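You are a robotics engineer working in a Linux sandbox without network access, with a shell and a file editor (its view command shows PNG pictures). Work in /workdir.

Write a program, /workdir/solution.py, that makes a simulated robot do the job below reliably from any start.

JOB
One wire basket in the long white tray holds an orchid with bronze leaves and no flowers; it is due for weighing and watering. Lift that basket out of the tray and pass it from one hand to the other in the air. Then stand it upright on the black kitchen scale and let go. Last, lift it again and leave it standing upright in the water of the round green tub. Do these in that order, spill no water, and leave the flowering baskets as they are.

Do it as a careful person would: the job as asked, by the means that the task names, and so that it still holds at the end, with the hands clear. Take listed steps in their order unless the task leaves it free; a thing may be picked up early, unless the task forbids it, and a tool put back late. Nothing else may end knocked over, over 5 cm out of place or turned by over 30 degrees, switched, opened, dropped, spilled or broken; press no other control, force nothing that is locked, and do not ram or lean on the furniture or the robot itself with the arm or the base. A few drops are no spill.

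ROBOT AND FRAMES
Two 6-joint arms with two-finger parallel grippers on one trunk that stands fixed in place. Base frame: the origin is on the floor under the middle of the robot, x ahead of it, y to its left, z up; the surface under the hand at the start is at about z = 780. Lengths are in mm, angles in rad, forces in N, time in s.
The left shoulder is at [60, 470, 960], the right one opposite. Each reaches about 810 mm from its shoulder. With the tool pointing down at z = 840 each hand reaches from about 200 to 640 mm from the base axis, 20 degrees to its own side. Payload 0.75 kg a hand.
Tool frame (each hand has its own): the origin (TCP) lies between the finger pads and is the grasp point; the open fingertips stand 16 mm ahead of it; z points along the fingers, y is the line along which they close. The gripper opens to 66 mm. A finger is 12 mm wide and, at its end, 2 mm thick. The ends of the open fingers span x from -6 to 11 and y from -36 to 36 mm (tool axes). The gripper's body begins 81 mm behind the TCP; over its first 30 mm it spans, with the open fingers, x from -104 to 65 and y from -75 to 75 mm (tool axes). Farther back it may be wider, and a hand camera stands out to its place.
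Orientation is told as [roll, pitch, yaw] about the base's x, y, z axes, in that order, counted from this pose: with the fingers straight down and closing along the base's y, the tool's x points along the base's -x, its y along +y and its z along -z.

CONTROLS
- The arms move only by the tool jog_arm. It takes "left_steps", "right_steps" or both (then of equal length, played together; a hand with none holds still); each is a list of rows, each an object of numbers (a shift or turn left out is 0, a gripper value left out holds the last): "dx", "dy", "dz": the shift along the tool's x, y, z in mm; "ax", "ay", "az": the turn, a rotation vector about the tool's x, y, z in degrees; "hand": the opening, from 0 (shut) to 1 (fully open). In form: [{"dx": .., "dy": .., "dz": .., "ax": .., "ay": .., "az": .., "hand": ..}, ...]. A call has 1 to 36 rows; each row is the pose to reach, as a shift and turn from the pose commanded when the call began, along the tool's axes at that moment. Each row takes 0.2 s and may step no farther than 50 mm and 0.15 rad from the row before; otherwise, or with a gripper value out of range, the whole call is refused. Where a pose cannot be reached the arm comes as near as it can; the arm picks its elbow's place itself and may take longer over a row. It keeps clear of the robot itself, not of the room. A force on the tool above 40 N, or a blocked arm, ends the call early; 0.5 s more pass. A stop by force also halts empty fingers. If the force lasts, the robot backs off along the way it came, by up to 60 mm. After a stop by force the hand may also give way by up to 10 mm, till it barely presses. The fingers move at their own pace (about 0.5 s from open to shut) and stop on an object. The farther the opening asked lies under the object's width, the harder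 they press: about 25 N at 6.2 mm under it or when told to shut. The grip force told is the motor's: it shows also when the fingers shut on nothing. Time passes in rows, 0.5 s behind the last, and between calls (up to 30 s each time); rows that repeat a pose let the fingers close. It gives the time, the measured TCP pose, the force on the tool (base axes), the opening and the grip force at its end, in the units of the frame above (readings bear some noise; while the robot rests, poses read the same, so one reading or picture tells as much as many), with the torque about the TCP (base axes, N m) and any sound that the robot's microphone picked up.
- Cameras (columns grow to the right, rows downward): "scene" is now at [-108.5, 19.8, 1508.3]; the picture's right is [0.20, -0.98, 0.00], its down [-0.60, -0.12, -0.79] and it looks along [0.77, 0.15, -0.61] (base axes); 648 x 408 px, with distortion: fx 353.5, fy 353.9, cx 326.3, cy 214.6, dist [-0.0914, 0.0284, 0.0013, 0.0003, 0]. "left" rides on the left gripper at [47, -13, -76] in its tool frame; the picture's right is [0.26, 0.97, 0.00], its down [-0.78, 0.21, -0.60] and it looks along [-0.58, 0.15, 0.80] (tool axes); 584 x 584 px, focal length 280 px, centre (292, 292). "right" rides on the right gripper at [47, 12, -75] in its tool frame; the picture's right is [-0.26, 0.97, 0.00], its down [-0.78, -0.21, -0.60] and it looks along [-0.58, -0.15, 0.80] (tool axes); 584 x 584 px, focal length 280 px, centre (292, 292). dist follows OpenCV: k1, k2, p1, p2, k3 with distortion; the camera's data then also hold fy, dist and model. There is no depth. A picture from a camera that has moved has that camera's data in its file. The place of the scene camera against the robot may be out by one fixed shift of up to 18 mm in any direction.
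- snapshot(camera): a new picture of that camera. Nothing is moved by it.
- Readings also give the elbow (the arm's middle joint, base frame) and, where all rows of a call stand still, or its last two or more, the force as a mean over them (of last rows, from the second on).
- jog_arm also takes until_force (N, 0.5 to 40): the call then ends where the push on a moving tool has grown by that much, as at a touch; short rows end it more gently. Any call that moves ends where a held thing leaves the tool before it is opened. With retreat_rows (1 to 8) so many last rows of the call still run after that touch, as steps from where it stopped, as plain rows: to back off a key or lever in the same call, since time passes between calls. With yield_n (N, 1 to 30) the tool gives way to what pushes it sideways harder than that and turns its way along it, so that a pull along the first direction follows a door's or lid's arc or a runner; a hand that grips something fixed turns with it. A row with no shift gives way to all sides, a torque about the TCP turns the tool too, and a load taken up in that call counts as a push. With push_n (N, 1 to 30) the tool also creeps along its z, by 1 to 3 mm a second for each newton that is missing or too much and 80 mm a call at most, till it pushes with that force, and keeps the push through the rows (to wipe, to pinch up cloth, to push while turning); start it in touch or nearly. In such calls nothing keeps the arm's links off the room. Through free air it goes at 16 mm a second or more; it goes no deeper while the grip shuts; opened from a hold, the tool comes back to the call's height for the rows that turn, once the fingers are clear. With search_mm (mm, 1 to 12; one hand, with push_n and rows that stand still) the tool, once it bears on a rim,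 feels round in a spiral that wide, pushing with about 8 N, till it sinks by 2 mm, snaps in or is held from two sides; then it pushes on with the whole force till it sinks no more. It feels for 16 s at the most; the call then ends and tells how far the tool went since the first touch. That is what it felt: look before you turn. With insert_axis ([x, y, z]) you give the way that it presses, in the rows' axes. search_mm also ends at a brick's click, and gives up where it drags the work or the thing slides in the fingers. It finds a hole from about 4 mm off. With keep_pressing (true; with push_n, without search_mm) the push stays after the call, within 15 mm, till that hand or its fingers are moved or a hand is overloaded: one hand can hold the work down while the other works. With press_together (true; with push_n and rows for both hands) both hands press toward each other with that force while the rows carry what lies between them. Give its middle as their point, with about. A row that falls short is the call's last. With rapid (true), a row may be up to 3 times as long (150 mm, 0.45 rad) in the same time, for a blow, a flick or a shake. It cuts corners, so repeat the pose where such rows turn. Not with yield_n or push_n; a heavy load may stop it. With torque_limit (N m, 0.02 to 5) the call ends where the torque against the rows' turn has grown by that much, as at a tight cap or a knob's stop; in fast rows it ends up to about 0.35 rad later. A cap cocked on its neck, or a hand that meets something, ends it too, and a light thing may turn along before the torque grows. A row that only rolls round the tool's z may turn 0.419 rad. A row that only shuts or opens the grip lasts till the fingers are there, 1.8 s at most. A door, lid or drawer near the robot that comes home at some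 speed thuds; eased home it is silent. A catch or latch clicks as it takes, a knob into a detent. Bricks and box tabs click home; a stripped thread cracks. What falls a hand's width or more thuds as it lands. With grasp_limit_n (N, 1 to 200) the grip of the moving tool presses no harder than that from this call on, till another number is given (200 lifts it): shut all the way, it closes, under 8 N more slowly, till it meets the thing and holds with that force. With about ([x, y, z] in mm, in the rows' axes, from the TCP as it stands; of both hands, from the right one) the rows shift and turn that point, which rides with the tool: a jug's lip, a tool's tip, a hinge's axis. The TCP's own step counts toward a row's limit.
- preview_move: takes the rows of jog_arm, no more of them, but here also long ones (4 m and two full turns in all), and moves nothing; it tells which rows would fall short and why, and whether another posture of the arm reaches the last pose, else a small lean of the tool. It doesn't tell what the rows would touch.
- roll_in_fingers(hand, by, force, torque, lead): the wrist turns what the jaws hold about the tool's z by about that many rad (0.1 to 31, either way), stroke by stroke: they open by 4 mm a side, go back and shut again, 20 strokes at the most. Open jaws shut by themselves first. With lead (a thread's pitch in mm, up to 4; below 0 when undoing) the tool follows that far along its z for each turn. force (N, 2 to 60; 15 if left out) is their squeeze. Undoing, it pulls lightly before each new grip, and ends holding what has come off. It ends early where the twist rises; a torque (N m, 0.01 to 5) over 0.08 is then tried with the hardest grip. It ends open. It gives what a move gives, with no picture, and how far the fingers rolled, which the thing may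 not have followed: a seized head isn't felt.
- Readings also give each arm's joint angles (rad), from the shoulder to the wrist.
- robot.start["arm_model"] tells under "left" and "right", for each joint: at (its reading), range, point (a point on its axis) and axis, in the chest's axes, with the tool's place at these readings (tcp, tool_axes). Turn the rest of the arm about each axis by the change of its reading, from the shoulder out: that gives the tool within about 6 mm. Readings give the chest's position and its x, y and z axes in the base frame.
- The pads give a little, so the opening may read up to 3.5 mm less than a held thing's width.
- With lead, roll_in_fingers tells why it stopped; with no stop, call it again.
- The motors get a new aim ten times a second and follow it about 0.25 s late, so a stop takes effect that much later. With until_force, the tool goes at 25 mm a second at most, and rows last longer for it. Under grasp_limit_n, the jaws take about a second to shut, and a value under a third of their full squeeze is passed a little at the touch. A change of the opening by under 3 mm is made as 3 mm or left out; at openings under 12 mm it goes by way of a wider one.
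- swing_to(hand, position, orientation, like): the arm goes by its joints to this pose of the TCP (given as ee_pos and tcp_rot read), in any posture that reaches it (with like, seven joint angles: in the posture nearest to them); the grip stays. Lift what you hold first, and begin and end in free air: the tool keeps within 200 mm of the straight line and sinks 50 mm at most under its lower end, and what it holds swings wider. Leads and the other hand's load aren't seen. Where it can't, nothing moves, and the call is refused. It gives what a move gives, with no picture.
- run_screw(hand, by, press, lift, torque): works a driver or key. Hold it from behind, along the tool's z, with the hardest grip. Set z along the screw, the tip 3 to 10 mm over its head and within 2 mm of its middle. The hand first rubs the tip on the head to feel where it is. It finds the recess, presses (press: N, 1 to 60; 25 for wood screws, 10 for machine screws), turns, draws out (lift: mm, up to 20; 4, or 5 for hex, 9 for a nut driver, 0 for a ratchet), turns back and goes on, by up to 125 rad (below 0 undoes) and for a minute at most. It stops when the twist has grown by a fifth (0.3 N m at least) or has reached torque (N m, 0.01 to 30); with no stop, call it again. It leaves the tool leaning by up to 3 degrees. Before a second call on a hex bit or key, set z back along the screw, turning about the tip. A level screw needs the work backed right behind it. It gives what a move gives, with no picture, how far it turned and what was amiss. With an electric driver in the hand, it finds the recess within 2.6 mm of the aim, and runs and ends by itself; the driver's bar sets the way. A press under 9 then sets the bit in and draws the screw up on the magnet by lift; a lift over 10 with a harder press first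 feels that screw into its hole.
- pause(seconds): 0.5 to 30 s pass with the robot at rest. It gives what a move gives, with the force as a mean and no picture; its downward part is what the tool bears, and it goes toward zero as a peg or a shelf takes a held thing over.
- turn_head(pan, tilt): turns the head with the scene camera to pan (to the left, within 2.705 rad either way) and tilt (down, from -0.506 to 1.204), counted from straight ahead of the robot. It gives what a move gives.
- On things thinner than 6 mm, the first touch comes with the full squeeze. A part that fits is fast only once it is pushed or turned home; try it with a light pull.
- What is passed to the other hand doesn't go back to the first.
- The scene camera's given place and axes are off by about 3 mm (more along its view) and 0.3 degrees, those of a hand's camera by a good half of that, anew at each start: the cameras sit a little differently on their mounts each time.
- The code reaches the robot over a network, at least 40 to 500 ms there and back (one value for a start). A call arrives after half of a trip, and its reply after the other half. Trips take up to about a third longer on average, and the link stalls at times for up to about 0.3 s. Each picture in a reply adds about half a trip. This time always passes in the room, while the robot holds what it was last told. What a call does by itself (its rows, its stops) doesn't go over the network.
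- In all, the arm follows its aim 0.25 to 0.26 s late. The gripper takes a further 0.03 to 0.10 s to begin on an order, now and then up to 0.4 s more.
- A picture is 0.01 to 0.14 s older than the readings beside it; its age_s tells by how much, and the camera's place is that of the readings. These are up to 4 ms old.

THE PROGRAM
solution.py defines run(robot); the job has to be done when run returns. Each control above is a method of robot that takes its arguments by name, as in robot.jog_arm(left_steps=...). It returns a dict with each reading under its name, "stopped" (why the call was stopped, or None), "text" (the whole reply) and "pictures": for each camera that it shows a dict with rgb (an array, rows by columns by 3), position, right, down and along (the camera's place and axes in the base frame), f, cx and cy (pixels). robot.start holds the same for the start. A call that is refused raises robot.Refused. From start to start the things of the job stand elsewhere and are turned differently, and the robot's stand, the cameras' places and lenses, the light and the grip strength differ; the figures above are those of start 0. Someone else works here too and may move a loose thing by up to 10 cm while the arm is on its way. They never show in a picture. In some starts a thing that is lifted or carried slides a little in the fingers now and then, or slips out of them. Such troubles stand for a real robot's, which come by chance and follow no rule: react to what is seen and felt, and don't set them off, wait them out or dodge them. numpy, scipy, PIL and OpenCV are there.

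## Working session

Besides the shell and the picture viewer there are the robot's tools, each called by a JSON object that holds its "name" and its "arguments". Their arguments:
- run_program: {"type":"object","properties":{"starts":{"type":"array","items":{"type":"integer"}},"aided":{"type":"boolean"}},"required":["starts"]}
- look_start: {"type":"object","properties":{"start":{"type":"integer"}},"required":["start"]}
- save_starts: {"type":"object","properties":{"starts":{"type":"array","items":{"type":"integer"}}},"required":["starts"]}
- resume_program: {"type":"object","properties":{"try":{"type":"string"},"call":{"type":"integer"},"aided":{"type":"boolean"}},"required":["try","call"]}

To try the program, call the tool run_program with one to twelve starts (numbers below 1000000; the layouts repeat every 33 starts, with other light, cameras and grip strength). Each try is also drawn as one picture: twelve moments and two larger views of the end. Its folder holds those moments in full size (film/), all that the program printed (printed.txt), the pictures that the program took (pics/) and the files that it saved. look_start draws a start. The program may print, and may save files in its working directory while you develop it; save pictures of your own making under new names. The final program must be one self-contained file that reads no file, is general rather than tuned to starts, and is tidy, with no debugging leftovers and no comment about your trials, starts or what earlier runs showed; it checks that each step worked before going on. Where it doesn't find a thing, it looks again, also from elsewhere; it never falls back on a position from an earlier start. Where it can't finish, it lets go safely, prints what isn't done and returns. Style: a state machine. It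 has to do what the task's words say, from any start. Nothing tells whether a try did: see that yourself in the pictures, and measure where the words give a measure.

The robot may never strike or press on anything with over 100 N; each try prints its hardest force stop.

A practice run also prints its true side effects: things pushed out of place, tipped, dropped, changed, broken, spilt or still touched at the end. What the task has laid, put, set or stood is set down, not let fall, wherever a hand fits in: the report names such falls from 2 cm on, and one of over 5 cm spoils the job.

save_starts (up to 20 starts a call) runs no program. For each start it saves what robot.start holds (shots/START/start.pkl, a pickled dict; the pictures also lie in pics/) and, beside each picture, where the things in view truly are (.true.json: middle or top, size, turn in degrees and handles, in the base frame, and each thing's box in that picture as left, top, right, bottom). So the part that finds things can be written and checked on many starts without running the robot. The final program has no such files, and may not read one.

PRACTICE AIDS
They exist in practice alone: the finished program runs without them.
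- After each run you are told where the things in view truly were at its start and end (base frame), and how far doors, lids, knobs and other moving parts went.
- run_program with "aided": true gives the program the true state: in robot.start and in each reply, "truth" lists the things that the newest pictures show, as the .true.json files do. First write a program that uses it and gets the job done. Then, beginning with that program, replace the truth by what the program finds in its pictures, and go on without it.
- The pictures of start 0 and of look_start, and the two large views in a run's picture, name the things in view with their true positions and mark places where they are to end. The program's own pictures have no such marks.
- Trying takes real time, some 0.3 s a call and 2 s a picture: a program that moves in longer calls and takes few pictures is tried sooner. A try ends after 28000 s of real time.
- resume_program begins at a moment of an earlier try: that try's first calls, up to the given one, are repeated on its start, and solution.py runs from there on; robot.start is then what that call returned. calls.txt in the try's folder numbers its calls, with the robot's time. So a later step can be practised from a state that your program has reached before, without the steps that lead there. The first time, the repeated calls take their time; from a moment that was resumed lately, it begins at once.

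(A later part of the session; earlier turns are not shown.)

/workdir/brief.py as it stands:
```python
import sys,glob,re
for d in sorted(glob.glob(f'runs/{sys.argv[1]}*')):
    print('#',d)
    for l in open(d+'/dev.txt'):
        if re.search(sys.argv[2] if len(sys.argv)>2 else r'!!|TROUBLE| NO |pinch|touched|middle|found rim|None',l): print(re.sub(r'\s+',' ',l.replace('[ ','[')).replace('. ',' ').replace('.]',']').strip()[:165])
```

```bash
cd /workdir; ls; wc -l *.py; cat build.py; python3 brief.py 018 | head -150
```

```text
__pycache__
arm.py
ba.pkl
ba.py
ba2.pkl
ba2.py
brief.py
build.py
devlog.py
edit.py
exp.py
exp2.py
exp3.py
fdata.pkl
fdata.py
ffit.py
fk.py
fmodel.py
kin.py
main.py
mkx.py
mv.py
pics
refit.py
runs
shots
show.py
solution.py
start0
table.py
tq.py
ttest.py
ttest2.py
tview.py
v
wire.py
wire_old.py
xp0.py
xp1.py
   238 arm.py
    97 ba.py
    72 ba2.py
     5 brief.py
    12 build.py
    49 devlog.py
     8 edit.py
    58 exp.py
    32 exp2.py
   108 exp3.py
    26 fdata.py
    20 ffit.py
    11 fk.py
    36 fmodel.py
    58 kin.py
   425 main.py
     6 mkx.py
     8 mv.py
    19 refit.py
    18 show.py
   995 solution.py
   130 table.py
    14 tq.py
    16 ttest.py
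    11 ttest2.py
    14 tview.py
   199 wire.py
   165 wire_old.py
    14 xp0.py
    27 xp1.py
  2891 total
import sys,re
final='final' in sys.argv
parts=[]
for f in ('wire','arm','table','main'):
    s=open(f+'.py').read()
    s=re.sub(r'^from (wire|arm|table) import \*\n+','',s)
    if final: s=''.join(l for l in s.splitlines(True) if not l.rstrip().endswith('#dev'))
    parts.append(s.strip('\n'))
s='\n\n\n'.join(parts)+'\n'
if not final:
    s="import sys;sys.path.insert(0,'/workdir')\nimport devlog as dev,importlib;importlib.reload(dev)\n"+s.replace('    Job(robot).run()','    try: Job(robot).run()\n    finally: dev.save()')
compile(s,'solution.py','exec');open('solution.py','w').write(s);print(len(s.splitlines()),'lines')
# runs/018_start19
pinch [30.9 2 3.5] now [32.2 2.5 3.5] gap 2.4
[15] found rim [417.5 7.5 887.2] 0.18 err [5.5 -7.5] TRUE [407 8 1112] yaw -66 tilt 1 foot 888
touched True at -6.4 shift [15.9 12.4 0 ] 5 7 6 6 5 7 6 6 6 6 7 6 5 6 2 1
[19] found rim [445 -15 798] 0.22 err [5 -4] TRUE [432 -14 1021] yaw -91 tilt 0 foot 798
touched True at -11.8 shift [14 -5.1 -14.7] 7 6 5 6 6 6 5 7 6 6 6 6 6 6 7 6 6 6 6 7 7 5 4 1 2
off the middle [-6.5 7.5 -4.9]
# runs/018_start41
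!! 23 jog_arm stopped in row 9 (left hand): the force on the tool passed its limit at 40 N (the readings []
pinch [32.9 6.2 7.5] now [33.7 4 7.5] gap 2.1
!! 51 jog_arm stopped in row 2 (right hand): the held thing left the tool; the commanded pose is now the []
[15] R NO 0.33 7 [355.6 15.4 1090.1] d19 tool [45.7 -7.6 7.5] yaw -132 up [4.3 -1.4] head 79 gap 0.0 TRUE [336 24 1021] yaw -103 tilt 0 foot 798
TROUBLE the basket slipped out
[16] R NO 0.34 7 [372.2 12.8 1092.3] d32 tool [43.6 -24.5 7.5] yaw -86 up [-10.2 6.5] head 79 gap 0.0 TRUE [336 24 1021] yaw -103 tilt 0 foot 798
[21] found rim [297.5 25 873.5] 0.18 err [-39.5 -12 ] TRUE [336 31 1091] yaw -93 tilt 5 foot 862
touched True at 7.6 shift [32.8 12.1 0 ] 6 6 6 6 8 5 5 6 3 1 0
[25] found rim [387.5 62.5 798 ] 0.18 err [-34.5 -25.5] TRUE [414 85 1021] yaw -92 tilt 0 foot 798
touched True at 7.6 shift [14.6 35 6.4] 6 6 6 5 6 6 7 6 7 6 5 7 6 7 6 6 5 2 0
off the middle [-29 0.1 -4.2]
# runs/018_start51
pinch [32.9 -1.9 6.7] now [33.1 -0.7 6.7] gap 2.2
[15] found rim [372.5 57.5 870 ] 0.22 err [1.5 15.5] TRUE [373 39 1094] yaw 112 tilt 7 foot 866
touched True at 3.5 shift [-11.8 -29.9 0 ] 6 4 7 6 6 6 6 6 6 1 0
[19] found rim [397.5 80 798 ] 0.37 err [1.5 9 ] TRUE [404 75 1021] yaw 91 tilt 0 foot 798
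touched True at -1.2 shift [-11.6 -11.6 1 ] 6 6 6 7 5 6 7 6 6 6 6 6 5 6 6 6 5 6 7 5 7 0 -0
off the middle [1.8 -6.4 0.5]
# runs/018_start52
pinch [30.9 -0 2.8] now [31.9 1 2.8] gap 2.1
[15] found rim [410 -5 882.8] 0.19 err [2 -7] TRUE [404 -4 1110] yaw -74 tilt 2 foot 885
touched True at -8.5 shift [24 10.2 0 ] 8 3 6 6 7 6 6 6 6 6 7 5 7 6 1 0
[19] found rim [442.5 -22.5 798 ] 0.25 err [0.5 -7.5] TRUE [433 -18 1021] yaw -95 tilt 0 foot 798
touched True at -16.5 shift [19.5 -2.4 -17.1] 7 7 5 6 6 6 7 6 6 7 6 6 6 5 6 6 5 6 6 6 5 6 7 1 0
off the middle [0.1 12.6 -5.5]
```

```bash
cd /workdir; cat main.py
```

```text
from table import *

# The foot's middle from the collar in the hanger's axes, and the turn of the top ring's plane against them.
FOOT, RING_TURN = np.array([-3.2, 8.4, -223.0]), np.radians(-12)
# The neck hold: the fingers close loosely on the wires under the collar, so that the loops cannot pass.
NECK, NECK_DIP, NECK_GAP = np.array([-14.0, 0.0, -12.0]), np.radians(-10), 18.5
# The ring hold: the fingers pinch the top ring this far above the collar.
RING_HEIGHT, RING_DIP = 32.0, np.radians(15)
# The right hand takes the ring from no smaller heading, so that its wrist stays bent.
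TAKING_HEADING = np.radians(80)
OPEN, REACH, ANY_TURN = 66.0, 860.0, 1.5
TABLE_GAZE, TRAY_GAZE = (-0.1, 0.85), (0.45, 0.62)
STEPS = ('lift the basket out of the tray', 'pass it to the other hand', 'stand it on the scale', 'stand it in the tub')
LIFTED, PASSED, WEIGHED, SOAKING = 1, 2, 3, 4


class Link:
    """Calls the robot and keeps its newest readings."""

    def __init__(self, robot):
        self.robot, self.now = robot, dict(robot.start)

    def call(self, control, **arguments):
        try:
            self.now.update(getattr(self.robot, control)(**arguments))
        except self.robot.Refused as refusal:
            raise Trouble(f'{control} was refused: {refusal}')
        dev.called(self, control, arguments) #dev

    def picture(self, camera):
        self.call('snapshot', camera=camera)
        return self.now['pictures'][camera]


class Job:
    """The state machine: each state does one step, checks it and returns the next state."""

    def __init__(self, robot):
        self.bot = Link(robot)
        self.left, self.right = Arm(self.bot, 'left'), Arm(self.bot, 'right')
        self.hand = self.left
        self.done = 0
        self.way_out = []         # the poses that the left hand has yet to pass once it has handed over
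        self.gaze = self.pan = self.tub = None
        self.shift = np.zeros(3)  # from places in the scene picture to places as the right hand reads them
        self.knot = None          # the hanger as last seen, in the base frame
        self.hold = None          # the hanger in the axes of the hand that holds it
        self.ring_height = RING_HEIGHT

    def run(self):
        state, visits = self.prepare, Counter()
        while state:
            visits[state] += 1
            if visits[state] > (25 if state == self.recover else 8):
                state = self.give_up
            dev.state(self, state) #dev
            try:
                state = state()
            except Trouble as trouble:
                print(f'{state.__name__}: {trouble}')
                dev.note(self, f'TROUBLE {trouble}') #dev
                state = self.recover

    # ---- Seeing

    def search(self, name, find, gaze):
        """Looks with the scene camera, and to the sides if need be, until find has found the thing."""
        for pan, tilt in np.add(gaze, [(0, 0), (0.2, -0.08), (-0.2, 0.08), (0.5, -0.15), (-0.5, -0.15)]).tolist():
            if self.gaze != (pan, tilt):
                self.bot.call('turn_head', pan=pan, tilt=tilt)
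                self.gaze = pan, tilt
            view = TableView(self.bot.picture('scene'))
            found = find(view)
            dev.found(self, name, found, view) #dev
            if found is not None:
                return found
        raise Trouble(f'the {name} is not to be seen')

    def region(self, last):
        """Where a thing is sought: as far round its last place as it may be moved, else wherever the hands reach."""
        if last is None:
            return around(self.left.shoulder, REACH + 150) & around(self.right.shoulder, REACH)
        return around(last, 170)

    def find_pan(self):
        self.pan = self.search('scale', lambda view: view.pan(self.region(self.pan)), TABLE_GAZE)
        return self.pan

    def find_tub(self):
        self.tub = self.search('tub', lambda view: view.tub(self.region(self.tub)), TABLE_GAZE)
        return self.tub

    def standing_basket(self, view):
        """The foot of the flowerless basket: at first the clearest one, later the nearest to its last place."""
        feet = [foot for foot in view.baskets() if view.flowerless(foot) and self.hand.radius(foot) < REACH]
        if self.done:
            places = view.pan(self.region(self.pan)), view.tub(self.region(self.tub))
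            feet += [view.rim(place) for place in places if place is not None]
        feet = [foot for foot in feet if foot is not None]
        if self.knot:
            feet.sort(key=lambda foot: np.linalg.norm(foot - self.foot()))
        return feet[0] if feet else None

    def track(self, arm, reach, twist=0.2, lean=0.1):
        """Finds the hanger anew with a hand's camera. A faint fit counts only near where it was expected.
        Which way the ring stands is voted on by all views until it is sure."""
        old, gripped = self.knot, arm.gap() < OPEN / 1.5
        view = WireView(self.bot.picture(arm.side), arm.pose(), arm.gap())
        voting = old.lead < 10 and not gripped
        sight = view.find(old.place, old.axes, reach, ANY_TURN if voting else twist, lean)
        lead = old.lead + voting * sight.lead
        if voting and abs(sight.axes[:, 0] @ old.axes[:, 0]) < 0.7:
            lead = abs(old.lead - sight.lead)
            if old.lead > sight.lead:
                sight = view.find(sight.place, old.axes, 8, 0.3, lean)
        if gripped:  # little of the hanger shows then, so its distance is better taken from the grip
            ray, ahead = sight.place - view.place, arm.pose()[1][:, 2]
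            sight = sight._replace(place=view.place + ray * ((old.place - view.place) @ ahead) / (ray @ ahead))
        moved = np.linalg.norm(sight.place - old.place)
        seen = sight.share > 0.55 or sight.share > np.interp(moved, [6, 30], [0.27, 0.5]) and moved < reach
        dev.seen(self, arm, sight, seen, (old.place, old.axes, reach, ANY_TURN if voting else twist, lean)) #dev
        if seen:
            self.knot = sight._replace(lead=lead)
        return seen

    def expect(self, foot):
        """Assumes an upright basket of unknown turn on this foot."""
        self.knot = Sight(foot - FOOT[2] * UP, np.eye(3), 0.0, 0.0)

    def yaw(self):
        return bearing(self.knot.axes[:, 0])

    def foot(self):
        return self.knot.place + turn(self.yaw() * UP) @ FOOT

    def calibrate(self, z):
        """Learns from the basket, with its foot at height z, how the scene camera's places lie to the hand's."""
        view = TableView(self.bot.picture('scene'))
        foot = view.rim(np.r_[(self.foot() - self.shift)[:2], z], self.yaw())
        dev.found(self, 'rim', foot, view) #dev
        if foot is not None:
            self.shift = np.clip(self.foot() - foot, -35, 35)

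    def in_axes(self, arm):
        """The hanger's place and axes as seen from a hand."""
        p, R = arm.pose()
        return R.T @ (self.knot.place - p), R.T @ self.knot.axes

    def place_in(self, arm, hold):
        p, R = arm.pose()
        self.knot = self.knot._replace(place=p + R @ hold[0], axes=R @ hold[1])

    def follow_hand(self):
        """Moves the expected hanger along with the hand that holds it."""
        self.place_in(self.hand, self.hold)

    def holds(self, arm, hold):
        """Whether a hand still has the hanger: its fingers feel it, or else its camera sees it in its place."""
        self.place_in(arm, hold)
        pinching = arm.gap() < NECK_GAP / 2
        if arm.gap() > 0.8 if pinching else arm.squeeze() > 2:
            return True
        seen = self.track(arm, 35 if pinching else 20, 0.4, 0.15)
        return seen and np.linalg.norm(self.in_axes(arm)[0] - hold[0]) < (12 if pinching else 25)

    def holding(self):
        return self.holds(self.hand, self.hold)

    # ---- Moving

    def carry(self, p, R):
        """Carries the basket along a straight line in growing hops, and feels for it after each."""
        for hop in range(60, 600, 60):
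            p0, R0 = self.hand.pose()
            share = min(1.0, hop / max(np.linalg.norm(p - p0), 1))
            self.hand.move(p0 + share * (p - p0), turn(share * rotvec(R @ R0.T)) @ R0, step=20)
            if not self.holding():
                raise Trouble('the basket slipped out')
            if share == 1:
                return

    def hover(self, place, find):
        """Brings the held basket over a thing's last place and looks whether that is still there."""
        for _ in range(4):
            self.follow_hand()
            (p, R), foot = self.hand.pose(), self.foot()
            goal = np.r_[(place + self.shift)[:2], foot[2]]
            radial = bearing(goal - self.hand.shoulder)
            swing = turn((radial + np.clip(bearing(R[:, 2]) - radial, -0.35, 0.35) - bearing(R[:, 2])) * UP)
            self.carry(goal + swing @ (p - foot), swing @ R)
            self.hand.move(goal + swing @ (p - foot), swing @ R, within=4)
            last = place
            try:
                place = find()
            except Trouble:
                self.hand.back_off(130)
                place = find()
                continue
            if np.linalg.norm(place - last) < 10:
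                return
        raise Trouble('the place for the basket keeps changing')

    def set_down(self, z):
        """Lowers the held basket onto a surface at height z, lets go and checks that it stands upright."""
        self.follow_hand()
        touched = self.hand.lower(self.foot()[2] - z + 50)
        self.follow_hand()
        dev.note(self, f'touched {touched} at {self.foot()[2] - z:.1f} shift {self.shift}') #dev
        if not touched or self.foot()[2] > z + 35:
            raise Trouble('the basket met something too early' if touched else 'the basket did not touch down')
        self.let_go()
        self.knot = self.knot._replace(axes=turn(self.yaw() * UP))
        if not self.track(self.hand, 50, 0.5) or self.knot.axes[2, 2] < np.cos(0.18) or abs(self.foot()[2] - z) > 35:
            raise Trouble('the basket does not stand upright')

    def let_go(self):
        self.hand.grip(1)
        self.hold = None
        self.hand.back_off(110)

    # ---- States

    def prepare(self):
        """Takes the right hand out of the view and finds the scale and the tub."""
        self.right.ready(np.radians(25))
        self.find_pan()
        self.find_tub()
        return self.locate

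    def locate(self):
        """Finds the basket with the scene camera."""
        in_tray = self.knot is None or self.foot()[1] > self.pan[1] + 120
        self.expect(self.search('basket', self.standing_basket, TRAY_GAZE if in_tray else TABLE_GAZE))
        return self.approach

    def approach(self):
        """Brings the hand's camera in front of the hanger and finds it there."""
        heading = bearing(self.knot.place - self.hand.shoulder)
        if self.hand.pose()[1][2, 2] < -0.5:
            self.hand.ready(heading)
        back = np.clip(self.hand.radius(self.knot.place) - 420, 120, 170)
        for aside in (0, 0.25):
            R = level(heading + aside, NECK_DIP)
            self.hand.move(self.knot.place - R @ NECK - back * level(heading + aside)[:, 2], R)
            if self.track(self.hand, 70) and self.knot.share > 0.55:
                return self.grasp
        return self.locate

    def grasp(self):
        """Moves the fingers round the neck, looking on the way, and closes them on two of its flat sides."""
        radial = bearing(self.knot.place - self.hand.shoulder)
        limit = np.interp(self.hand.radius(self.knot.place), [760, 790], [0.35, 0])
        heading = radial + np.clip(wrap(self.yaw() + np.pi / 4 - radial, np.pi / 2), -limit, limit)
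        R = level(heading, NECK_DIP)
        for back in (100, 45, 0, 0, 0):
            self.hand.move(self.knot.place - R @ NECK - back * level(heading)[:, 2], R, within=None if back else 2)
            if not self.track(self.hand, 35):
                raise Trouble('the hanger is no longer where it was')
            p, axes = self.hand.pose()
            miss = np.linalg.norm(axes.T @ (self.knot.place - p) - NECK)
            if miss < 4:
                break
        if miss > 9:
            raise Trouble('the fingers do not get round the neck')
        self.hand.grip(NECK_GAP / OPEN)
        self.hold = self.in_axes(self.hand)
        if self.hand.gap() > NECK_GAP + 12 or not self.holding():
            self.let_go()
            raise Trouble('the fingers missed the neck')
        return self.lift

    def lift(self):
        """Raises the basket clear of the tray's or the tub's rim."""
        self.follow_hand()
        by_the_tub = self.done == WEIGHED or np.linalg.norm((self.foot() - self.tub)[:2]) < 170
        rise = (RIM_Z + 35 if by_the_tub else FLOOR_Z + 95) - self.foot()[2]
        self.hand.rise(max(rise, 0))
        if not self.holding():
            raise Trouble('the basket did not come up')
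        self.done = max(self.done, LIFTED)
        return {LIFTED: self.present, PASSED: self.weigh, WEIGHED: self.soak}[self.done]

    def fold(self):
        """Brings the load in from far out: first round the wrist, clear of the tub, then by folding the arm."""
        for _ in range(12):
            if self.left.joints()[ELBOW] > 1.02:
                return self.present
            p, R = self.left.pose()
            wrist = p - HAND_LENGTH * R[:, 2] - self.left.shoulder
            clear = np.arcsin((self.tub[1] + HAND_LENGTH + 195 - self.left.shoulder[1]) / np.linalg.norm(wrist[:2]))
            waist = max(clear - bearing(wrist), 0)
            yaw = bearing(wrist) + waist - 1.5 - bearing(R[:, 2])
            if yaw < -0.3:
                self.left.flex(waist=waist * self.left.axes[WAIST][2], yaw=yaw)
            else:
                self.left.draw_in()
            if not self.holding():
                raise Trouble('the basket slipped out')
        raise Trouble('the arm does not fold')

    def present(self):
        """Holds the basket in the air over the scale, with its top ring turned edge-on to the right hand."""
        if self.left.joints()[ELBOW] < 1:
            return self.fold
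        self.follow_hand()
        if self.track(self.left, 15, 0.5, 0.15):
            self.hold = self.in_axes(self.left)
        R = level(max(self.spread() / 2 - 0.08, TAKING_HEADING) - self.spread(), NECK_DIP)
        meeting = self.pan + np.clip([400, 0, PAN_Z] - self.pan, [-70, -30, 0], [0, 30, 0])
        p = meeting + (55 - FOOT[2]) * UP - R @ NECK
        self.carry(np.r_[p[:2], np.clip(self.left.pose()[0][2], p[2], p[2] + 30)], R)
        self.carry(p, R)
        return self.take

    def spread(self):
        """The angle from the left hand's heading to the right hand's at which the ring can be pinched."""
        ring = wrap(self.yaw() + RING_TURN - bearing(self.left.pose()[1][:, 2]), np.pi)
        return np.pi + np.clip(ring, np.radians(-47), np.radians(25))

    def take(self):
        """Pinches the top ring with the right hand."""
        heading = bearing(self.left.pose()[1][:, 2]) + self.spread()
        R, ahead = level(heading, RING_DIP), level(heading)[:, 2]
        self.knot = self.knot._replace(place=self.left.pose()[0] + self.left.pose()[1] @ NECK)
        for back, reach in ((140, 80), (75, 25), (35, 15), (0, 10), (0, 10)):
            p = self.knot.place + self.ring_height * self.knot.axes[:, 2] + (4 - back) * ahead
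            self.right.move(p, R, within=None if back else 2)
            if not self.track(self.right, reach, 0.3, 0.15) and back > 35:
                raise Trouble('the right hand does not see the hanger')
        self.right.grip(0)
        if self.right.gap() > 5:
            self.ring_height += 3
            raise Trouble('the right hand caught the loops')
        return self.hand_over

    def hand_over(self):
        """Tries the pinch over the loosened left fingers, which would catch the loops, then takes them away."""
        (p, R), pinch = self.right.pose(), self.in_axes(self.right)
        self.left.grip(36 / OPEN)
        self.right.move(p + 22 * UP, R, within=8)
        self.place_in(self.right, pinch); self.track(self.right, 35, 0.4, 0.15); dev.note(self, f'pinch {pinch[0]} now {self.in_axes(self.right)[0]} gap {self.right.gap()}') #dev
        if not self.holds(self.right, pinch):
            self.left.grip(NECK_GAP / OPEN)
            raise Trouble('the right hand does not hold the ring')
        self.hand, self.hold, self.done = self.right, pinch, PASSED
        self.way_out = [self.left.behind(110), (self.left.shoulder + [340, -110, 160], level(np.radians(-40)))]
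        return self.withdraw

    def withdraw(self):
        """Takes the left hand out of the way."""
        self.left.grip(1)
        while self.way_out:
            self.left.move(*self.way_out[0], step=25)
            del self.way_out[0]
        return self.weigh

    def weigh(self):
        """Stands the basket on the scale and leaves it alone for a moment."""
        if not self.holding():
            raise Trouble('the basket slipped out')
        self.calibrate(self.foot()[2])
        self.hover(self.pan, self.find_pan)
        self.set_down(PAN_Z)
        self.bot.call('pause', seconds=2)
        self.find_pan()
        self.calibrate(PAN_Z)
        if np.abs(self.foot() - self.shift - self.pan)[:2].max() > 38:
            raise Trouble('the basket is not on the middle of the scale')
        self.done = WEIGHED
        return self.grasp

    def soak(self):
        """Stands the basket in the tub."""
        self.hover(self.tub, self.find_tub)
        self.set_down(FLOOR_Z)
        return self.finish

    def finish(self):
        """Takes the hand clear and checks that the basket is in the tub."""
        self.right.back_off(30)
        p, R = self.right.pose()
        self.right.move(p + 130 * UP, level(bearing(R[:, 2])))
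        self.find_tub()
        dev.note(self, f'off the middle {self.foot() - self.shift - self.tub}') #dev
        if np.linalg.norm((self.foot() - self.shift - self.tub)[:2]) > 55:
            raise Trouble('the basket is not in the tub')
        self.done = SOAKING
        print('The basket has been passed, weighed and stands in the tub.')

    def recover(self):
        """Goes on with the basket if it is still held; else draws back and looks for it below."""
        if self.tub is None:
            return self.prepare
        if self.knot is None:
            return self.locate
        if self.hand is self.left and np.linalg.norm(self.right.pose()[0] - self.left.pose()[0]) < 120:
            self.right.grip(1)
            self.right.back_off(130)
        if self.way_out:
            return self.withdraw
        if self.hold:
            if self.holding():
                return self.lift
            self.follow_hand()
        self.hand.grip(1)
        self.hold = None
        self.hand.back_off(max(0, 150 - np.linalg.norm((self.knot.place - self.hand.pose()[0])[:2])))
        on_scale = np.abs(self.foot() - self.pan)[:2].max() < 90
        self.expect(np.r_[self.foot()[:2], PAN_Z if on_scale else FLOOR_Z])
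        return self.approach

    def give_up(self):
        """Sets a held basket down, frees the hands and tells what is left."""
        try:
            if self.hold:
                self.follow_hand()
                self.hand.lower(self.foot()[2] - TABLE_Z + 20)
                self.let_go()
        except Trouble as trouble:
            print(f'letting go: {trouble}')
        print('Not done: ' + '; '.join(STEPS[self.done:]) + '.')


def run(robot):
    Job(robot).run()
```

```bash
cd /workdir; cat arm.py
```

```text
from wire import *

TOOL_DOWN = np.diag([-1.0, 1.0, -1.0])
WAIST, SHOULDER, ELBOW = 0, 1, 3
HAND_LENGTH, FOREARM = 200.0, 290.0
# The torques in N m that the loaded shoulder and elbow read when they rise, rest and sink, and their stiffness.
STRAIN, STIFFNESS = {-1: np.array([7.2, 3.6]), 0: np.array([3.2, 1.5]), 1: np.array([-1.0, -0.9])}, 160.0


def level(heading, dip=0.0):
    """Tool axes with the fingers pointing along a heading, closing sideways, the camera below them."""
    return turn(UP * heading) @ turn([0, dip - np.pi / 2, 0]) @ TOOL_DOWN


def bearing(v):
    return np.arctan2(v[1], v[0])


def wrap(angle, period=2 * np.pi):
    return (angle + period / 2) % period - period / 2


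class Trouble(Exception):
    """A step did not work out."""


class Arm:
    """Moves one arm along joint paths and leads each joint by the lag that its friction causes."""

    def __init__(self, bot, side):
        self.bot, self.side = bot, side
        model = bot.now['arm_model'][side]
        self.zero, self.limits = np.array(model['at']), np.array(model['range'])
        chest = np.array(bot.now['chest position'])
        self.points, self.axes = np.array(model['point']) + chest, np.array(model['axis'])
        self.tool = np.array(model['tcp']) + chest, np.array(model['tool_axes']).T
        self.shoulder = self.points[SHOULDER]
        self.lag = {1: np.radians([-0.1, 0.6, 0, 0.1, 0, 0.2, 0]), -1: np.radians([0.1, 2.0, 0, 0.8, 0, 0.5, 0])}
        self.aim = self.joints()

    def joints(self):
        return np.array(self.bot.now[self.side + '_joint angles'])

    def pose(self):
        R = Rotation.from_euler('xyz', self.bot.now[self.side + '_tcp_rot']).as_matrix() @ TOOL_DOWN
        return np.array(self.bot.now[self.side + '_ee_pos']), R

    def gap(self):
        return self.bot.now[self.side + '_finger_gap']

    def squeeze(self):
        return self.bot.now[self.side + '_gripper_force']

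    def forward(self, q):
        """The tool's place and axes at joint angles q, and the Jacobian."""
        R, t, points, axes = np.eye(3), np.zeros(3), [], []
        for point, axis, Rj in zip(self.points, self.axes, turn(self.axes * (q - self.zero)[:, None])):
            points.append(R @ point + t)
            axes.append(R @ axis)
            R, t = R @ Rj, t + R @ (point - Rj @ point)
        p = R @ self.tool[0] + t
        return p, R @ self.tool[1], np.vstack([np.cross(axes, p - points).T, HAND_LENGTH * np.array(axes).T])

    def inverse(self, p, R, q):
        """Joint angles near q for a pose, or None where the arm does not reach it."""
        for _ in range(150):
            pq, Rq, J = self.forward(q)
            miss = np.r_[p - pq, HAND_LENGTH * rotvec(R @ Rq.T)]
            if np.linalg.norm(miss) < 0.03:
                return q
            step = J.T @ np.linalg.solve(J @ J.T + 30 * np.eye(6), miss)
            q = np.clip(q + step * min(1, 0.25 / np.abs(step).max()), *self.limits.T)
        return q if np.linalg.norm(miss) < 1 else None

    def posture(self, p, R):
        """Joint angles for a level pose, with the elbow up and the forearm unflipped."""
        waist = bearing(p - self.shoulder) * self.axes[WAIST][2]
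        return self.inverse(p, R, np.array([waist, 0.2, 0, 2, 0, -0.7, 0]))

    def radius(self, p):
        return np.linalg.norm((p - self.shoulder)[:2])

    def ready(self, heading):
        """Swings by the joints to a level pose well above the table."""
        R = level(heading)
        angles = Rotation.from_matrix(R @ TOOL_DOWN.T @ turn([0, 1e-4, 0])).as_euler('xyz')
        for reach, height in ((420, 170), (480, 200), (400, 130)):
            p = self.shoulder + reach * R[:, 2] + height * UP
            q = self.posture(p, R)
            try:
                self.bot.call('swing_to', hand=self.side, position=p.tolist(), orientation=angles.tolist(), like=q.tolist())
            except Trouble:
                continue
            self.aim = q
            return self.check()
        raise Trouble(f'the {self.side} hand cannot swing to a level pose')

    def check(self):
        """Whether the last call ran through. Two stops are no trouble for this arm: one for the other hand's load,
        and one by force while it is stretched, because joint friction reads as a large force there."""
        stopped = self.bot.now['stopped'] or ''
        if not stopped and 'out of reach' not in self.bot.now['text']:
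            return True
        self.aim = self.joints()
        if 'left the tool' in stopped and f'{self.side} hand' not in stopped:
            return False
        if 'force' in stopped and self.joints()[ELBOW] < 1.25:
            return False
        raise Trouble(stopped or f'the {self.side} hand fell short')

    def follow(self, path):
        """Plays a list of joint angles, about one a row, and tells whether they all ran."""
        lead = self.joints() - self.aim
        way = np.zeros(7)
        aims, last = [], self.joints()
        for q in path:
            moving = np.abs(q - last) > 0.0006
            way[moving] = np.sign(q - last)[moving]
            last = np.where(moving, q, last)
            aims.append(q - np.where(way > 0, self.lag[1], np.where(way < 0, self.lag[-1], lead)))
        if not self.play(aims + aims[-1:] * 2):
            return False
        lag = np.clip(self.joints() - self.aim, -0.07, 0.07)
        for s in (1, -1):
            self.lag[s] = np.where(way == s, lag, self.lag[s])
        self.lag[1], self.lag[-1] = np.minimum(self.lag[1], lag), np.maximum(self.lag[-1], lag)
        return True

    def play(self, aims):
        """Commands these joint angles in turn, with more rows where they lie far apart."""
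        steps = []
        for before, q in zip([self.aim] + aims, aims):
            (p0, R0, _), (p1, R1, _) = self.forward(before), self.forward(q)
            parts = max(np.linalg.norm(p1 - p0) / 42, np.linalg.norm(rotvec(R1 @ R0.T)) / 0.12, np.abs(q - before).max() / 0.2)
            steps += list(np.linspace(before, q, int(parts) + 2)[1:])
        for first in range(0, len(steps), 36):
            p0, R0, _ = self.forward(self.aim)
            rows = []
            for q in steps[first:first + 36]:
                p, R, _ = self.forward(q)
                values = np.r_[R0.T @ (p - p0), np.degrees(rotvec(R0.T @ R))]
                rows.append(dict(zip(('dx', 'dy', 'dz', 'ax', 'ay', 'az'), values.tolist())))
            self.bot.call('jog_arm', **{self.side + '_steps': rows})
            self.aim = q
            if not self.check():
                return False
        return True

    def move(self, p, R, step=30.0, within=None):
        """Moves the tool along a straight line, gently at both ends, and trims it to within so many mm."""
        stops = 0
        for _ in range(5):
            path = [self.joints()]
            p0, R0, _ = self.forward(path[0])
            w = rotvec(R @ R0.T)
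            pace = step if path[0][ELBOW] > 1.1 else min(step, 12)
            n = int(1.4 * max(np.linalg.norm(p - p0), 250 * np.linalg.norm(w)) / pace) + 1
            for share in (1 - np.cos(np.pi * np.arange(1, n + 1) / n)) / 2:
                path.append(self.inverse(p0 + (p - p0) * share, turn(w * share) @ R0, path[-1]))
                if path[-1] is None:
                    raise Trouble(f'the {self.side} hand cannot reach {p.round()}')
            if not self.follow(path[1:]):
                stops += 1
                if stops == 3:
                    raise Trouble(f'the {self.side} hand is stopped again and again')
            elif within is None or np.linalg.norm(self.pose()[0] - p) < within:
                return

    def behind(self, distance):
        """The pose that lies level behind the present one."""
        p, R = self.pose()
        return p - distance * level(bearing(R[:, 2]))[:, 2], R

    def back_off(self, distance):
        if distance > 0:
            self.move(*self.behind(distance), step=20)

    def strain(self):
        """The torques at shoulder and elbow that the force reading stands for."""
        _, R, J = self.forward(self.joints())
        at_wrist = J[:3] - np.cross(J[3:].T, R[:, 2]).T
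        return (at_wrist.T @ self.bot.now[self.side + '_contact_force'])[[SHOULDER, ELBOW]] / 1000

    def flex(self, shoulder=0.0, elbow=0.0, waist=0.0, yaw=0.0):
        """Turns joints of the stretched arm by so many rad, while the wrist keeps the tool level and turns it by yaw.
        Friction reads as a large force there unless shoulder and elbow strain alike, so they are first made to."""
        start = self.aim.copy()
        strain = np.minimum(self.strain(), [np.inf, STRAIN[-1][1]])
        start[[SHOULDER, ELBOW]] += (strain - STRAIN[np.sign(shoulder + elbow)]) / STIFFNESS
        R, change = self.forward(start)[1], np.array([waist, shoulder, 0, elbow])
        aims = list(np.linspace(self.aim, start, 4)[1:])
        rows = max(abs(shoulder) / 0.012, abs(elbow) / 0.025, abs(waist) / 0.03, abs(yaw) / 0.05)
        for share in np.linspace(0, 1, int(rows) + 2)[1:]:
            q = np.r_[start[:4] + share * change, aims[-1][4:]]
            for _ in range(20):
                _, now, J = self.forward(q)
                wrist = J[3:, 4:] / HAND_LENGTH
                miss = rotvec(turn(share * yaw * UP) @ R @ now.T)
                q[4:] += np.clip(np.linalg.solve(wrist.T @ wrist + 1e-3 * np.eye(3), wrist.T @ miss), -0.2, 0.2)
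            aims.append(np.clip(q, *self.limits.T))
        self.play(aims + aims[-1:] * 2)
        dev.flexed(self, shoulder, elbow, waist, yaw) #dev

    def rise(self, height):
        """Raises the tool. Far out the shoulder cannot lift a load, so there the elbow does it alone."""
        p, R = self.pose()
        if self.joints()[ELBOW] > 1.3:
            return self.move(p + height * UP, R, step=20, within=6)
        for _ in range(6):
            missing, elbow = p[2] + height - self.pose()[0][2], self.joints()[ELBOW]
            if missing > 8 and elbow > 0.42:
                self.flex(elbow=-min(missing / FOREARM, elbow - 0.38, 0.18))

    def draw_in(self):
        """Folds a stretched arm a little: the shoulder raises the tool and the elbow lowers it again."""
        height = self.pose()[0][2]
        self.flex(shoulder=-0.12)
        self.flex(elbow=max(self.pose()[0][2] - height - 10, 10) / FOREARM)

    def lower(self, depth):
        """Sinks in short steps by depth at most, and tells whether the tool came to rest on something."""
        p, R = self.pose()
        self.move(p - 10 * UP, R)
        lag, q, heights = self.joints() - self.aim, self.joints(), [self.pose()[0][2]] * 2
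        for z in np.arange(heights[0] - 6, p[2] - depth - 6, -6):
            q = self.inverse(np.r_[p[:2], z], R, q)
            if q is None or not self.play([q - lag] * 2):
                raise Trouble(f'the {self.side} hand cannot go lower')
            heights.append(self.pose()[0][2])
            dev.lowered(self, heights[-2] - heights[-1]) #dev
            if heights[-3] - heights[-1] < 3 and (heights[0] - heights[-1] > 8 or heights[-1] - z > 24):
                self.play([self.inverse(np.r_[p[:2], z + 9], R, q) - lag] * 2)
                return True
        return False

    def grip(self, opening):
        self.bot.call('jog_arm', **{self.side + '_steps': [{'hand': opening}] * 3})
        self.check()
```

```bash
cd /workdir; cat runs/018_start41/dev.txt | cut -c1-220 | head -150; ls runs/018_start41 runs/018_start41/film
```

```text
== prepare t=0 call 0 gaps 66.0 66.0 N 0.0 0.0
 [0] found scale [388.   72.5 798. ] 0.72 err [10.   2.5]  TRUE [ 789.  369. 1007.] yaw -95 tilt 0 foot 784
 [1] found tub [ 487.5 -152.5  784. ] 0.73 0.94 err [ 7.5 -2.5]  TRUE [ 789.  369. 1007.] yaw -95 tilt 0 foot 784
== locate t=5 call 4 gaps 66.0 66.0 N 0.0 0.2
 [2] found basket [817.5 372.5 784. ] 0.00 err [20.5  0.5] 
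== approach t=7 call 6 gaps 66.0 66.0 N 0.2 0.0
 [3] L ok 0.84 5 [ 794.3  419.1 1004.2] d52 tool [ 18.6  46.2 125.5] yaw -87 up [ 0.1 -1.5] head -7 gap 66.0  TRUE [ 789.  369. 1007.] yaw -95 tilt 0 foot 784
== grasp t=14 call 9 gaps 66.0 66.0 N 0.1 0.1
 [4] L ok 0.89 7 [ 798.5  412.8 1013.7] d12 tool [-8.3 -2.4 95.8] yaw -89 up [ 0.  -0.9] head -24 gap 66.0  TRUE [ 789.  369. 1007.] yaw -95 tilt 0 foot 784
 [5] L ok 0.86 41 [ 797.2  407.  1012.6] d6 tool [-3.5 -9.  34.1] yaw -89 up [ 0.1 -0.2] head -24 gap 66.0  TRUE [ 789.  369. 1007.] yaw -95 tilt 0 foot 784
 [6] L ok 0.75 32 [ 796.4  402.1 1012.3] d5 tool [-14.4  -5.7 -11.1] yaw -91 up [0.1 0.1] head -24 gap 66.0  TRUE [ 789.  369. 1007.] yaw -95 tilt 0 foot 784
 [7] L ok 0.75 32 [ 796.6  402.5 1012.7] d1 tool [-15.9   0.2 -11.9] yaw -90 up [-0.1  0.5] head -24 gap 66.0  TRUE [ 789.  369. 1007.] yaw -95 tilt 0 foot 784
== lift t=31 call 19 gaps 21.6 66.0 N 18.4 0.0
  flex [  0. -10.   0.   0.] [ 824.  394. 1052.] [ 59.  40. -31.] dip -10 F [  9.   0. -17.] tau [10.4  4.6]
  flex [ 0. -7.  0.  0.] [ 827.  393. 1087.] [ 59.  33. -28.] dip -10 F [  2.   1. -14.] tau [8.1 4. ]
== present t=38 call 21 gaps 21.6 66.0 N 18.7 0.0
== fold t=38 call 21 gaps 21.6 66.0 N 18.7 0.0
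  flex [  0.   0.  -0. -61.] [ 667.  280. 1098.] [ 59.  32. -85.] dip -12 F [ 5. -0. -3.] tau [2.3 0.9]
!! 23 jog_arm stopped in row 9 (left hand): the force on the tool passed its limit at 40 N (the readings []
  flex [-7.  0.  0.  0.] [ 658.  280. 1132.] [ 56.  31. -85.] dip -12 F [-14.  -1.  -4.] tau [0.4 1. ]
  flex [0. 5. 0. 0.] [ 660.  280. 1099.] [ 57.  37. -86.] dip -12 F [ 7. -1.  2.] tau [-0.6 -0.8]
  flex [-7.  0.  0.  0.] [ 639.  280. 1179.] [ 49.  36. -85.] dip -12 F [39.  1. -0.] tau [7.2 1.2]
  flex [ 0. 14.  0.  0.] [ 640.  279. 1101.] [ 50.  49. -88.] dip -11 F [ 5. -0.  2.] tau [-0.8 -0.9]
  flex [-7.  0.  0.  0.] [ 620.  280. 1179.] [ 42.  49. -87.] dip -12 F [33.  1. -2.] tau [6.6 0.3]
  flex [ 0. 13.  0.  0.] [ 613.  280. 1106.] [ 43.  62. -89.] dip -12 F [ 6. -1.  2.] tau [-0.7 -1.1]
== present t=64 call 28 gaps 21.1 66.0 N 16.4 0.0
 [8] L ok 0.49 13 [ 608.   293.6 1116.2] d5 tool [-13.2  -3.3 -11.7] yaw -144 up [-4.1  0.2] head -86 gap 21.1  TRUE [ 597.  267. 1103.] yaw 216 tilt 5 foot 874
== take t=76 call 33 gaps 20.8 66.0 N 16.8 0.0
 [9] R ok 0.66 32 [ 337.    17.4 1067. ] d55 tool [ 14.   40.8 114.2] yaw -109 up [-1.   0.9] head 80 gap 66.0  TRUE [ 360.   17. 1077.] yaw -113 tilt 1 foot 852
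 [10] R ok 0.62 24 [ 336.8   19.8 1071. ] d5 tool [ 6.  -2.  77.5] yaw -110 up [-1.1  1.1] head 80 gap 66.0  TRUE [ 360.   17. 1076.] yaw -113 tilt 1 foot 851
 [11] R ok 0.57 17 [ 338.7   19.5 1071.3] d2 tool [22.3 -2.8 39.6] yaw -107 up [-2.1 -1. ] head 80 gap 66.0  TRUE [ 360.   17. 1076.] yaw -113 tilt 2 foot 851
 [12] R ok 0.54 14 [ 342.6   22.  1071.5] d5 tool [30.8 -2.7  7.4] yaw -105 up [-1.3 -1.4] head 80 gap 66.0  TRUE [ 360.   17. 1075.] yaw -113 tilt 2 foot 850
 [13] R ok 0.59 14 [ 342.3   22.1 1070.7] d1 tool [32.9 -0.   6.5] yaw -110 up [-1.2  1.1] head 80 gap 66.0  TRUE [ 360.   17. 1075.] yaw -113 tilt 2 foot 850
== hand_over t=93 call 45 gaps 20.0 2.1 N 12.5 31.3
 [14] R ok 0.66 19 [ 345.5   22.4 1087.3] d2 tool [33.7  4.   7.5] yaw -89 up [0.3 0.2] head 80 gap 2.1  TRUE [ 363.   16. 1093.] yaw -92 tilt 4 foot 865
  pinch [32.9  6.2  7.5] now [33.7  4.   7.5] gap 2.1 
== withdraw t=98 call 49 gaps 36.4 2.1 N 0.9 30.4
!! 51 jog_arm stopped in row 2 (right hand): the held thing left the tool; the commanded pose is now the []
== weigh t=108 call 53 gaps 65.8 0.0 N 0.1 24.2
 [15] R NO 0.33 7 [ 355.6   15.4 1090.1] d19 tool [45.7 -7.6  7.5] yaw -132 up [ 4.3 -1.4] head 79 gap 0.0  TRUE [ 336.   24. 1021.] yaw -103 tilt 0 foot 798
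  TROUBLE the basket slipped out 
== recover t=108 call 54 gaps 65.8 0.0 N 0.1 24.2
 [16] R NO 0.34 7 [ 372.2   12.8 1092.3] d32 tool [ 43.6 -24.5   7.5] yaw -86 up [-10.2   6.5] head 79 gap 0.0  TRUE [ 336.   24. 1021.] yaw -103 tilt 0 foot 798
== approach t=115 call 57 gaps 65.8 66.0 N 0.0 0.1
 [17] R ok 0.86 5 [ 309.1   31.4 1023.2] d44 tool [  0.4  39.6 124.5] yaw -100 up [-3.  -0.8] head 59 gap 66.0  TRUE [ 336.   24. 1021.] yaw -103 tilt 0 foot 798
== grasp t=118 call 59 gaps 65.8 66.0 N 0.1 0.0
 [18] R ok 0.84 8 [ 316.8   36.3 1029.8] d11 tool [-0.2 -2.5 94.7] yaw -101 up [-3.6 -0.2] head 43 gap 66.0  TRUE [ 336.   24. 1021.] yaw -103 tilt 0 foot 798
 [19] R ok 0.84 42 [ 318.4   35.6 1027.5] d3 tool [-9.4 -3.3 34.1] yaw -101 up [-3.8  0.2] head 44 gap 66.0  TRUE [ 336.   24. 1021.] yaw -103 tilt 0 foot 798
 [20] R ok 0.71 32 [ 320.4   35.2 1028.6] d2 tool [-15.9  -1.1 -10.1] yaw -100 up [-4.3  0.3] head 43 gap 66.0  TRUE [ 336.   24. 1021.] yaw -103 tilt 0 foot 798
== lift t=131 call 66 gaps 65.8 19.2 N 0.1 8.7
== weigh t=135 call 68 gaps 65.8 19.0 N 0.0 5.7
 [21] found rim [297.5  25.  873.5] 0.18 err [-39.5 -12. ]  TRUE [ 336.   31. 1091.] yaw -93 tilt 5 foot 862
 [22] found scale [385.5  72.5 798. ] 0.61 err [7.5 2.5]  TRUE [ 428.   78. 1091.] yaw -93 tilt 5 foot 862
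  touched True at 7.6 shift [32.8 12.1  0. ]  6 6 6 6 8 5 5 6 3 1 0
 [23] R ok 0.86 43 [ 393.7   97.2 1027.4] d21 tool [ 4.3 22.1 89.3] yaw -91 up [-3.5  0.2] head 44 gap 66.0  TRUE [ 414.   85. 1021.] yaw -92 tilt 0 foot 798
 [24] found scale [385.5  72.5 798. ] 0.58 err [7.5 2.5]  TRUE [ 414.   85. 1021.] yaw -92 tilt 0 foot 798
 [25] found rim [387.5  62.5 798. ] 0.18 err [-34.5 -25.5]  TRUE [ 414.   85. 1021.] yaw -92 tilt 0 foot 798
== grasp t=165 call 93 gaps 65.8 66.0 N 0.1 0.0
 [26] R ok 0.90 44 [ 395.1   96.8 1029. ] d2 tool [12.8 -2.5 83.8] yaw -91 up [-3.8  0.3] head 44 gap 66.0  TRUE [ 414.   85. 1021.] yaw -92 tilt 0 foot 798
 [27] R ok 0.89 42 [ 397.3   96.8 1028.3] d2 tool [-4.2 -4.1 34.7] yaw -91 up [-4.7  0.3] head 44 gap 66.0  TRUE [ 414.   85. 1021.] yaw -92 tilt 0 foot 798
 [28] R ok 0.76 32 [ 397.9   95.9 1026.7] d2 tool [-12.6  -1.9 -12.3] yaw -91 up [-4.3  1.1] head 43 gap 66.0  TRUE [ 414.   85. 1021.] yaw -92 tilt 0 foot 798
== lift t=176 call 101 gaps 65.8 19.5 N 0.1 8.2
== soak t=185 call 106 gaps 65.8 19.5 N 0.0 7.2
 [29] found tub [ 487.5 -152.5  784. ] 0.55 0.64 err [ 7.5 -2.5]  TRUE [ 508. -129. 1127.] yaw -94 tilt 9 foot 895
  touched True at 7.6 shift [14.6 35.   6.4]  6 6 6 5 6 6 7 6 7 6 5 7 6 7 6 6 5 2 0
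 [30] R ok 0.80 37 [ 464.5 -119.6 1009.2] d31 tool [ 6.  18.2 74.4] yaw -96 up [-3.   0.7] head 44 gap 65.8  TRUE [ 484. -135. 1007.] yaw -99 tilt 0 foot 784
== finish t=222 call 136 gaps 65.8 65.8 N 0.0 0.1
 [31] found tub [ 487.5 -152.5  784. ] 0.57 0.49 err [ 7.5 -2.5]  TRUE [ 484. -135. 1007.] yaw -99 tilt 0 foot 784
  off the middle [-29.    0.1  -4.2] 
runs/018_start41:
calls.txt
dev.txt
film
film.png
log.pkl
pics
printed.txt
solution.py

runs/018_start41/film:
00_0s.png
01_7s.png
02_29s.png
03_53s.png
04_74s.png
05_91s.png
06_118s.png
07_135s.png
08_158s.png
09_176s.png
10_206s.png
11_228s.png
```

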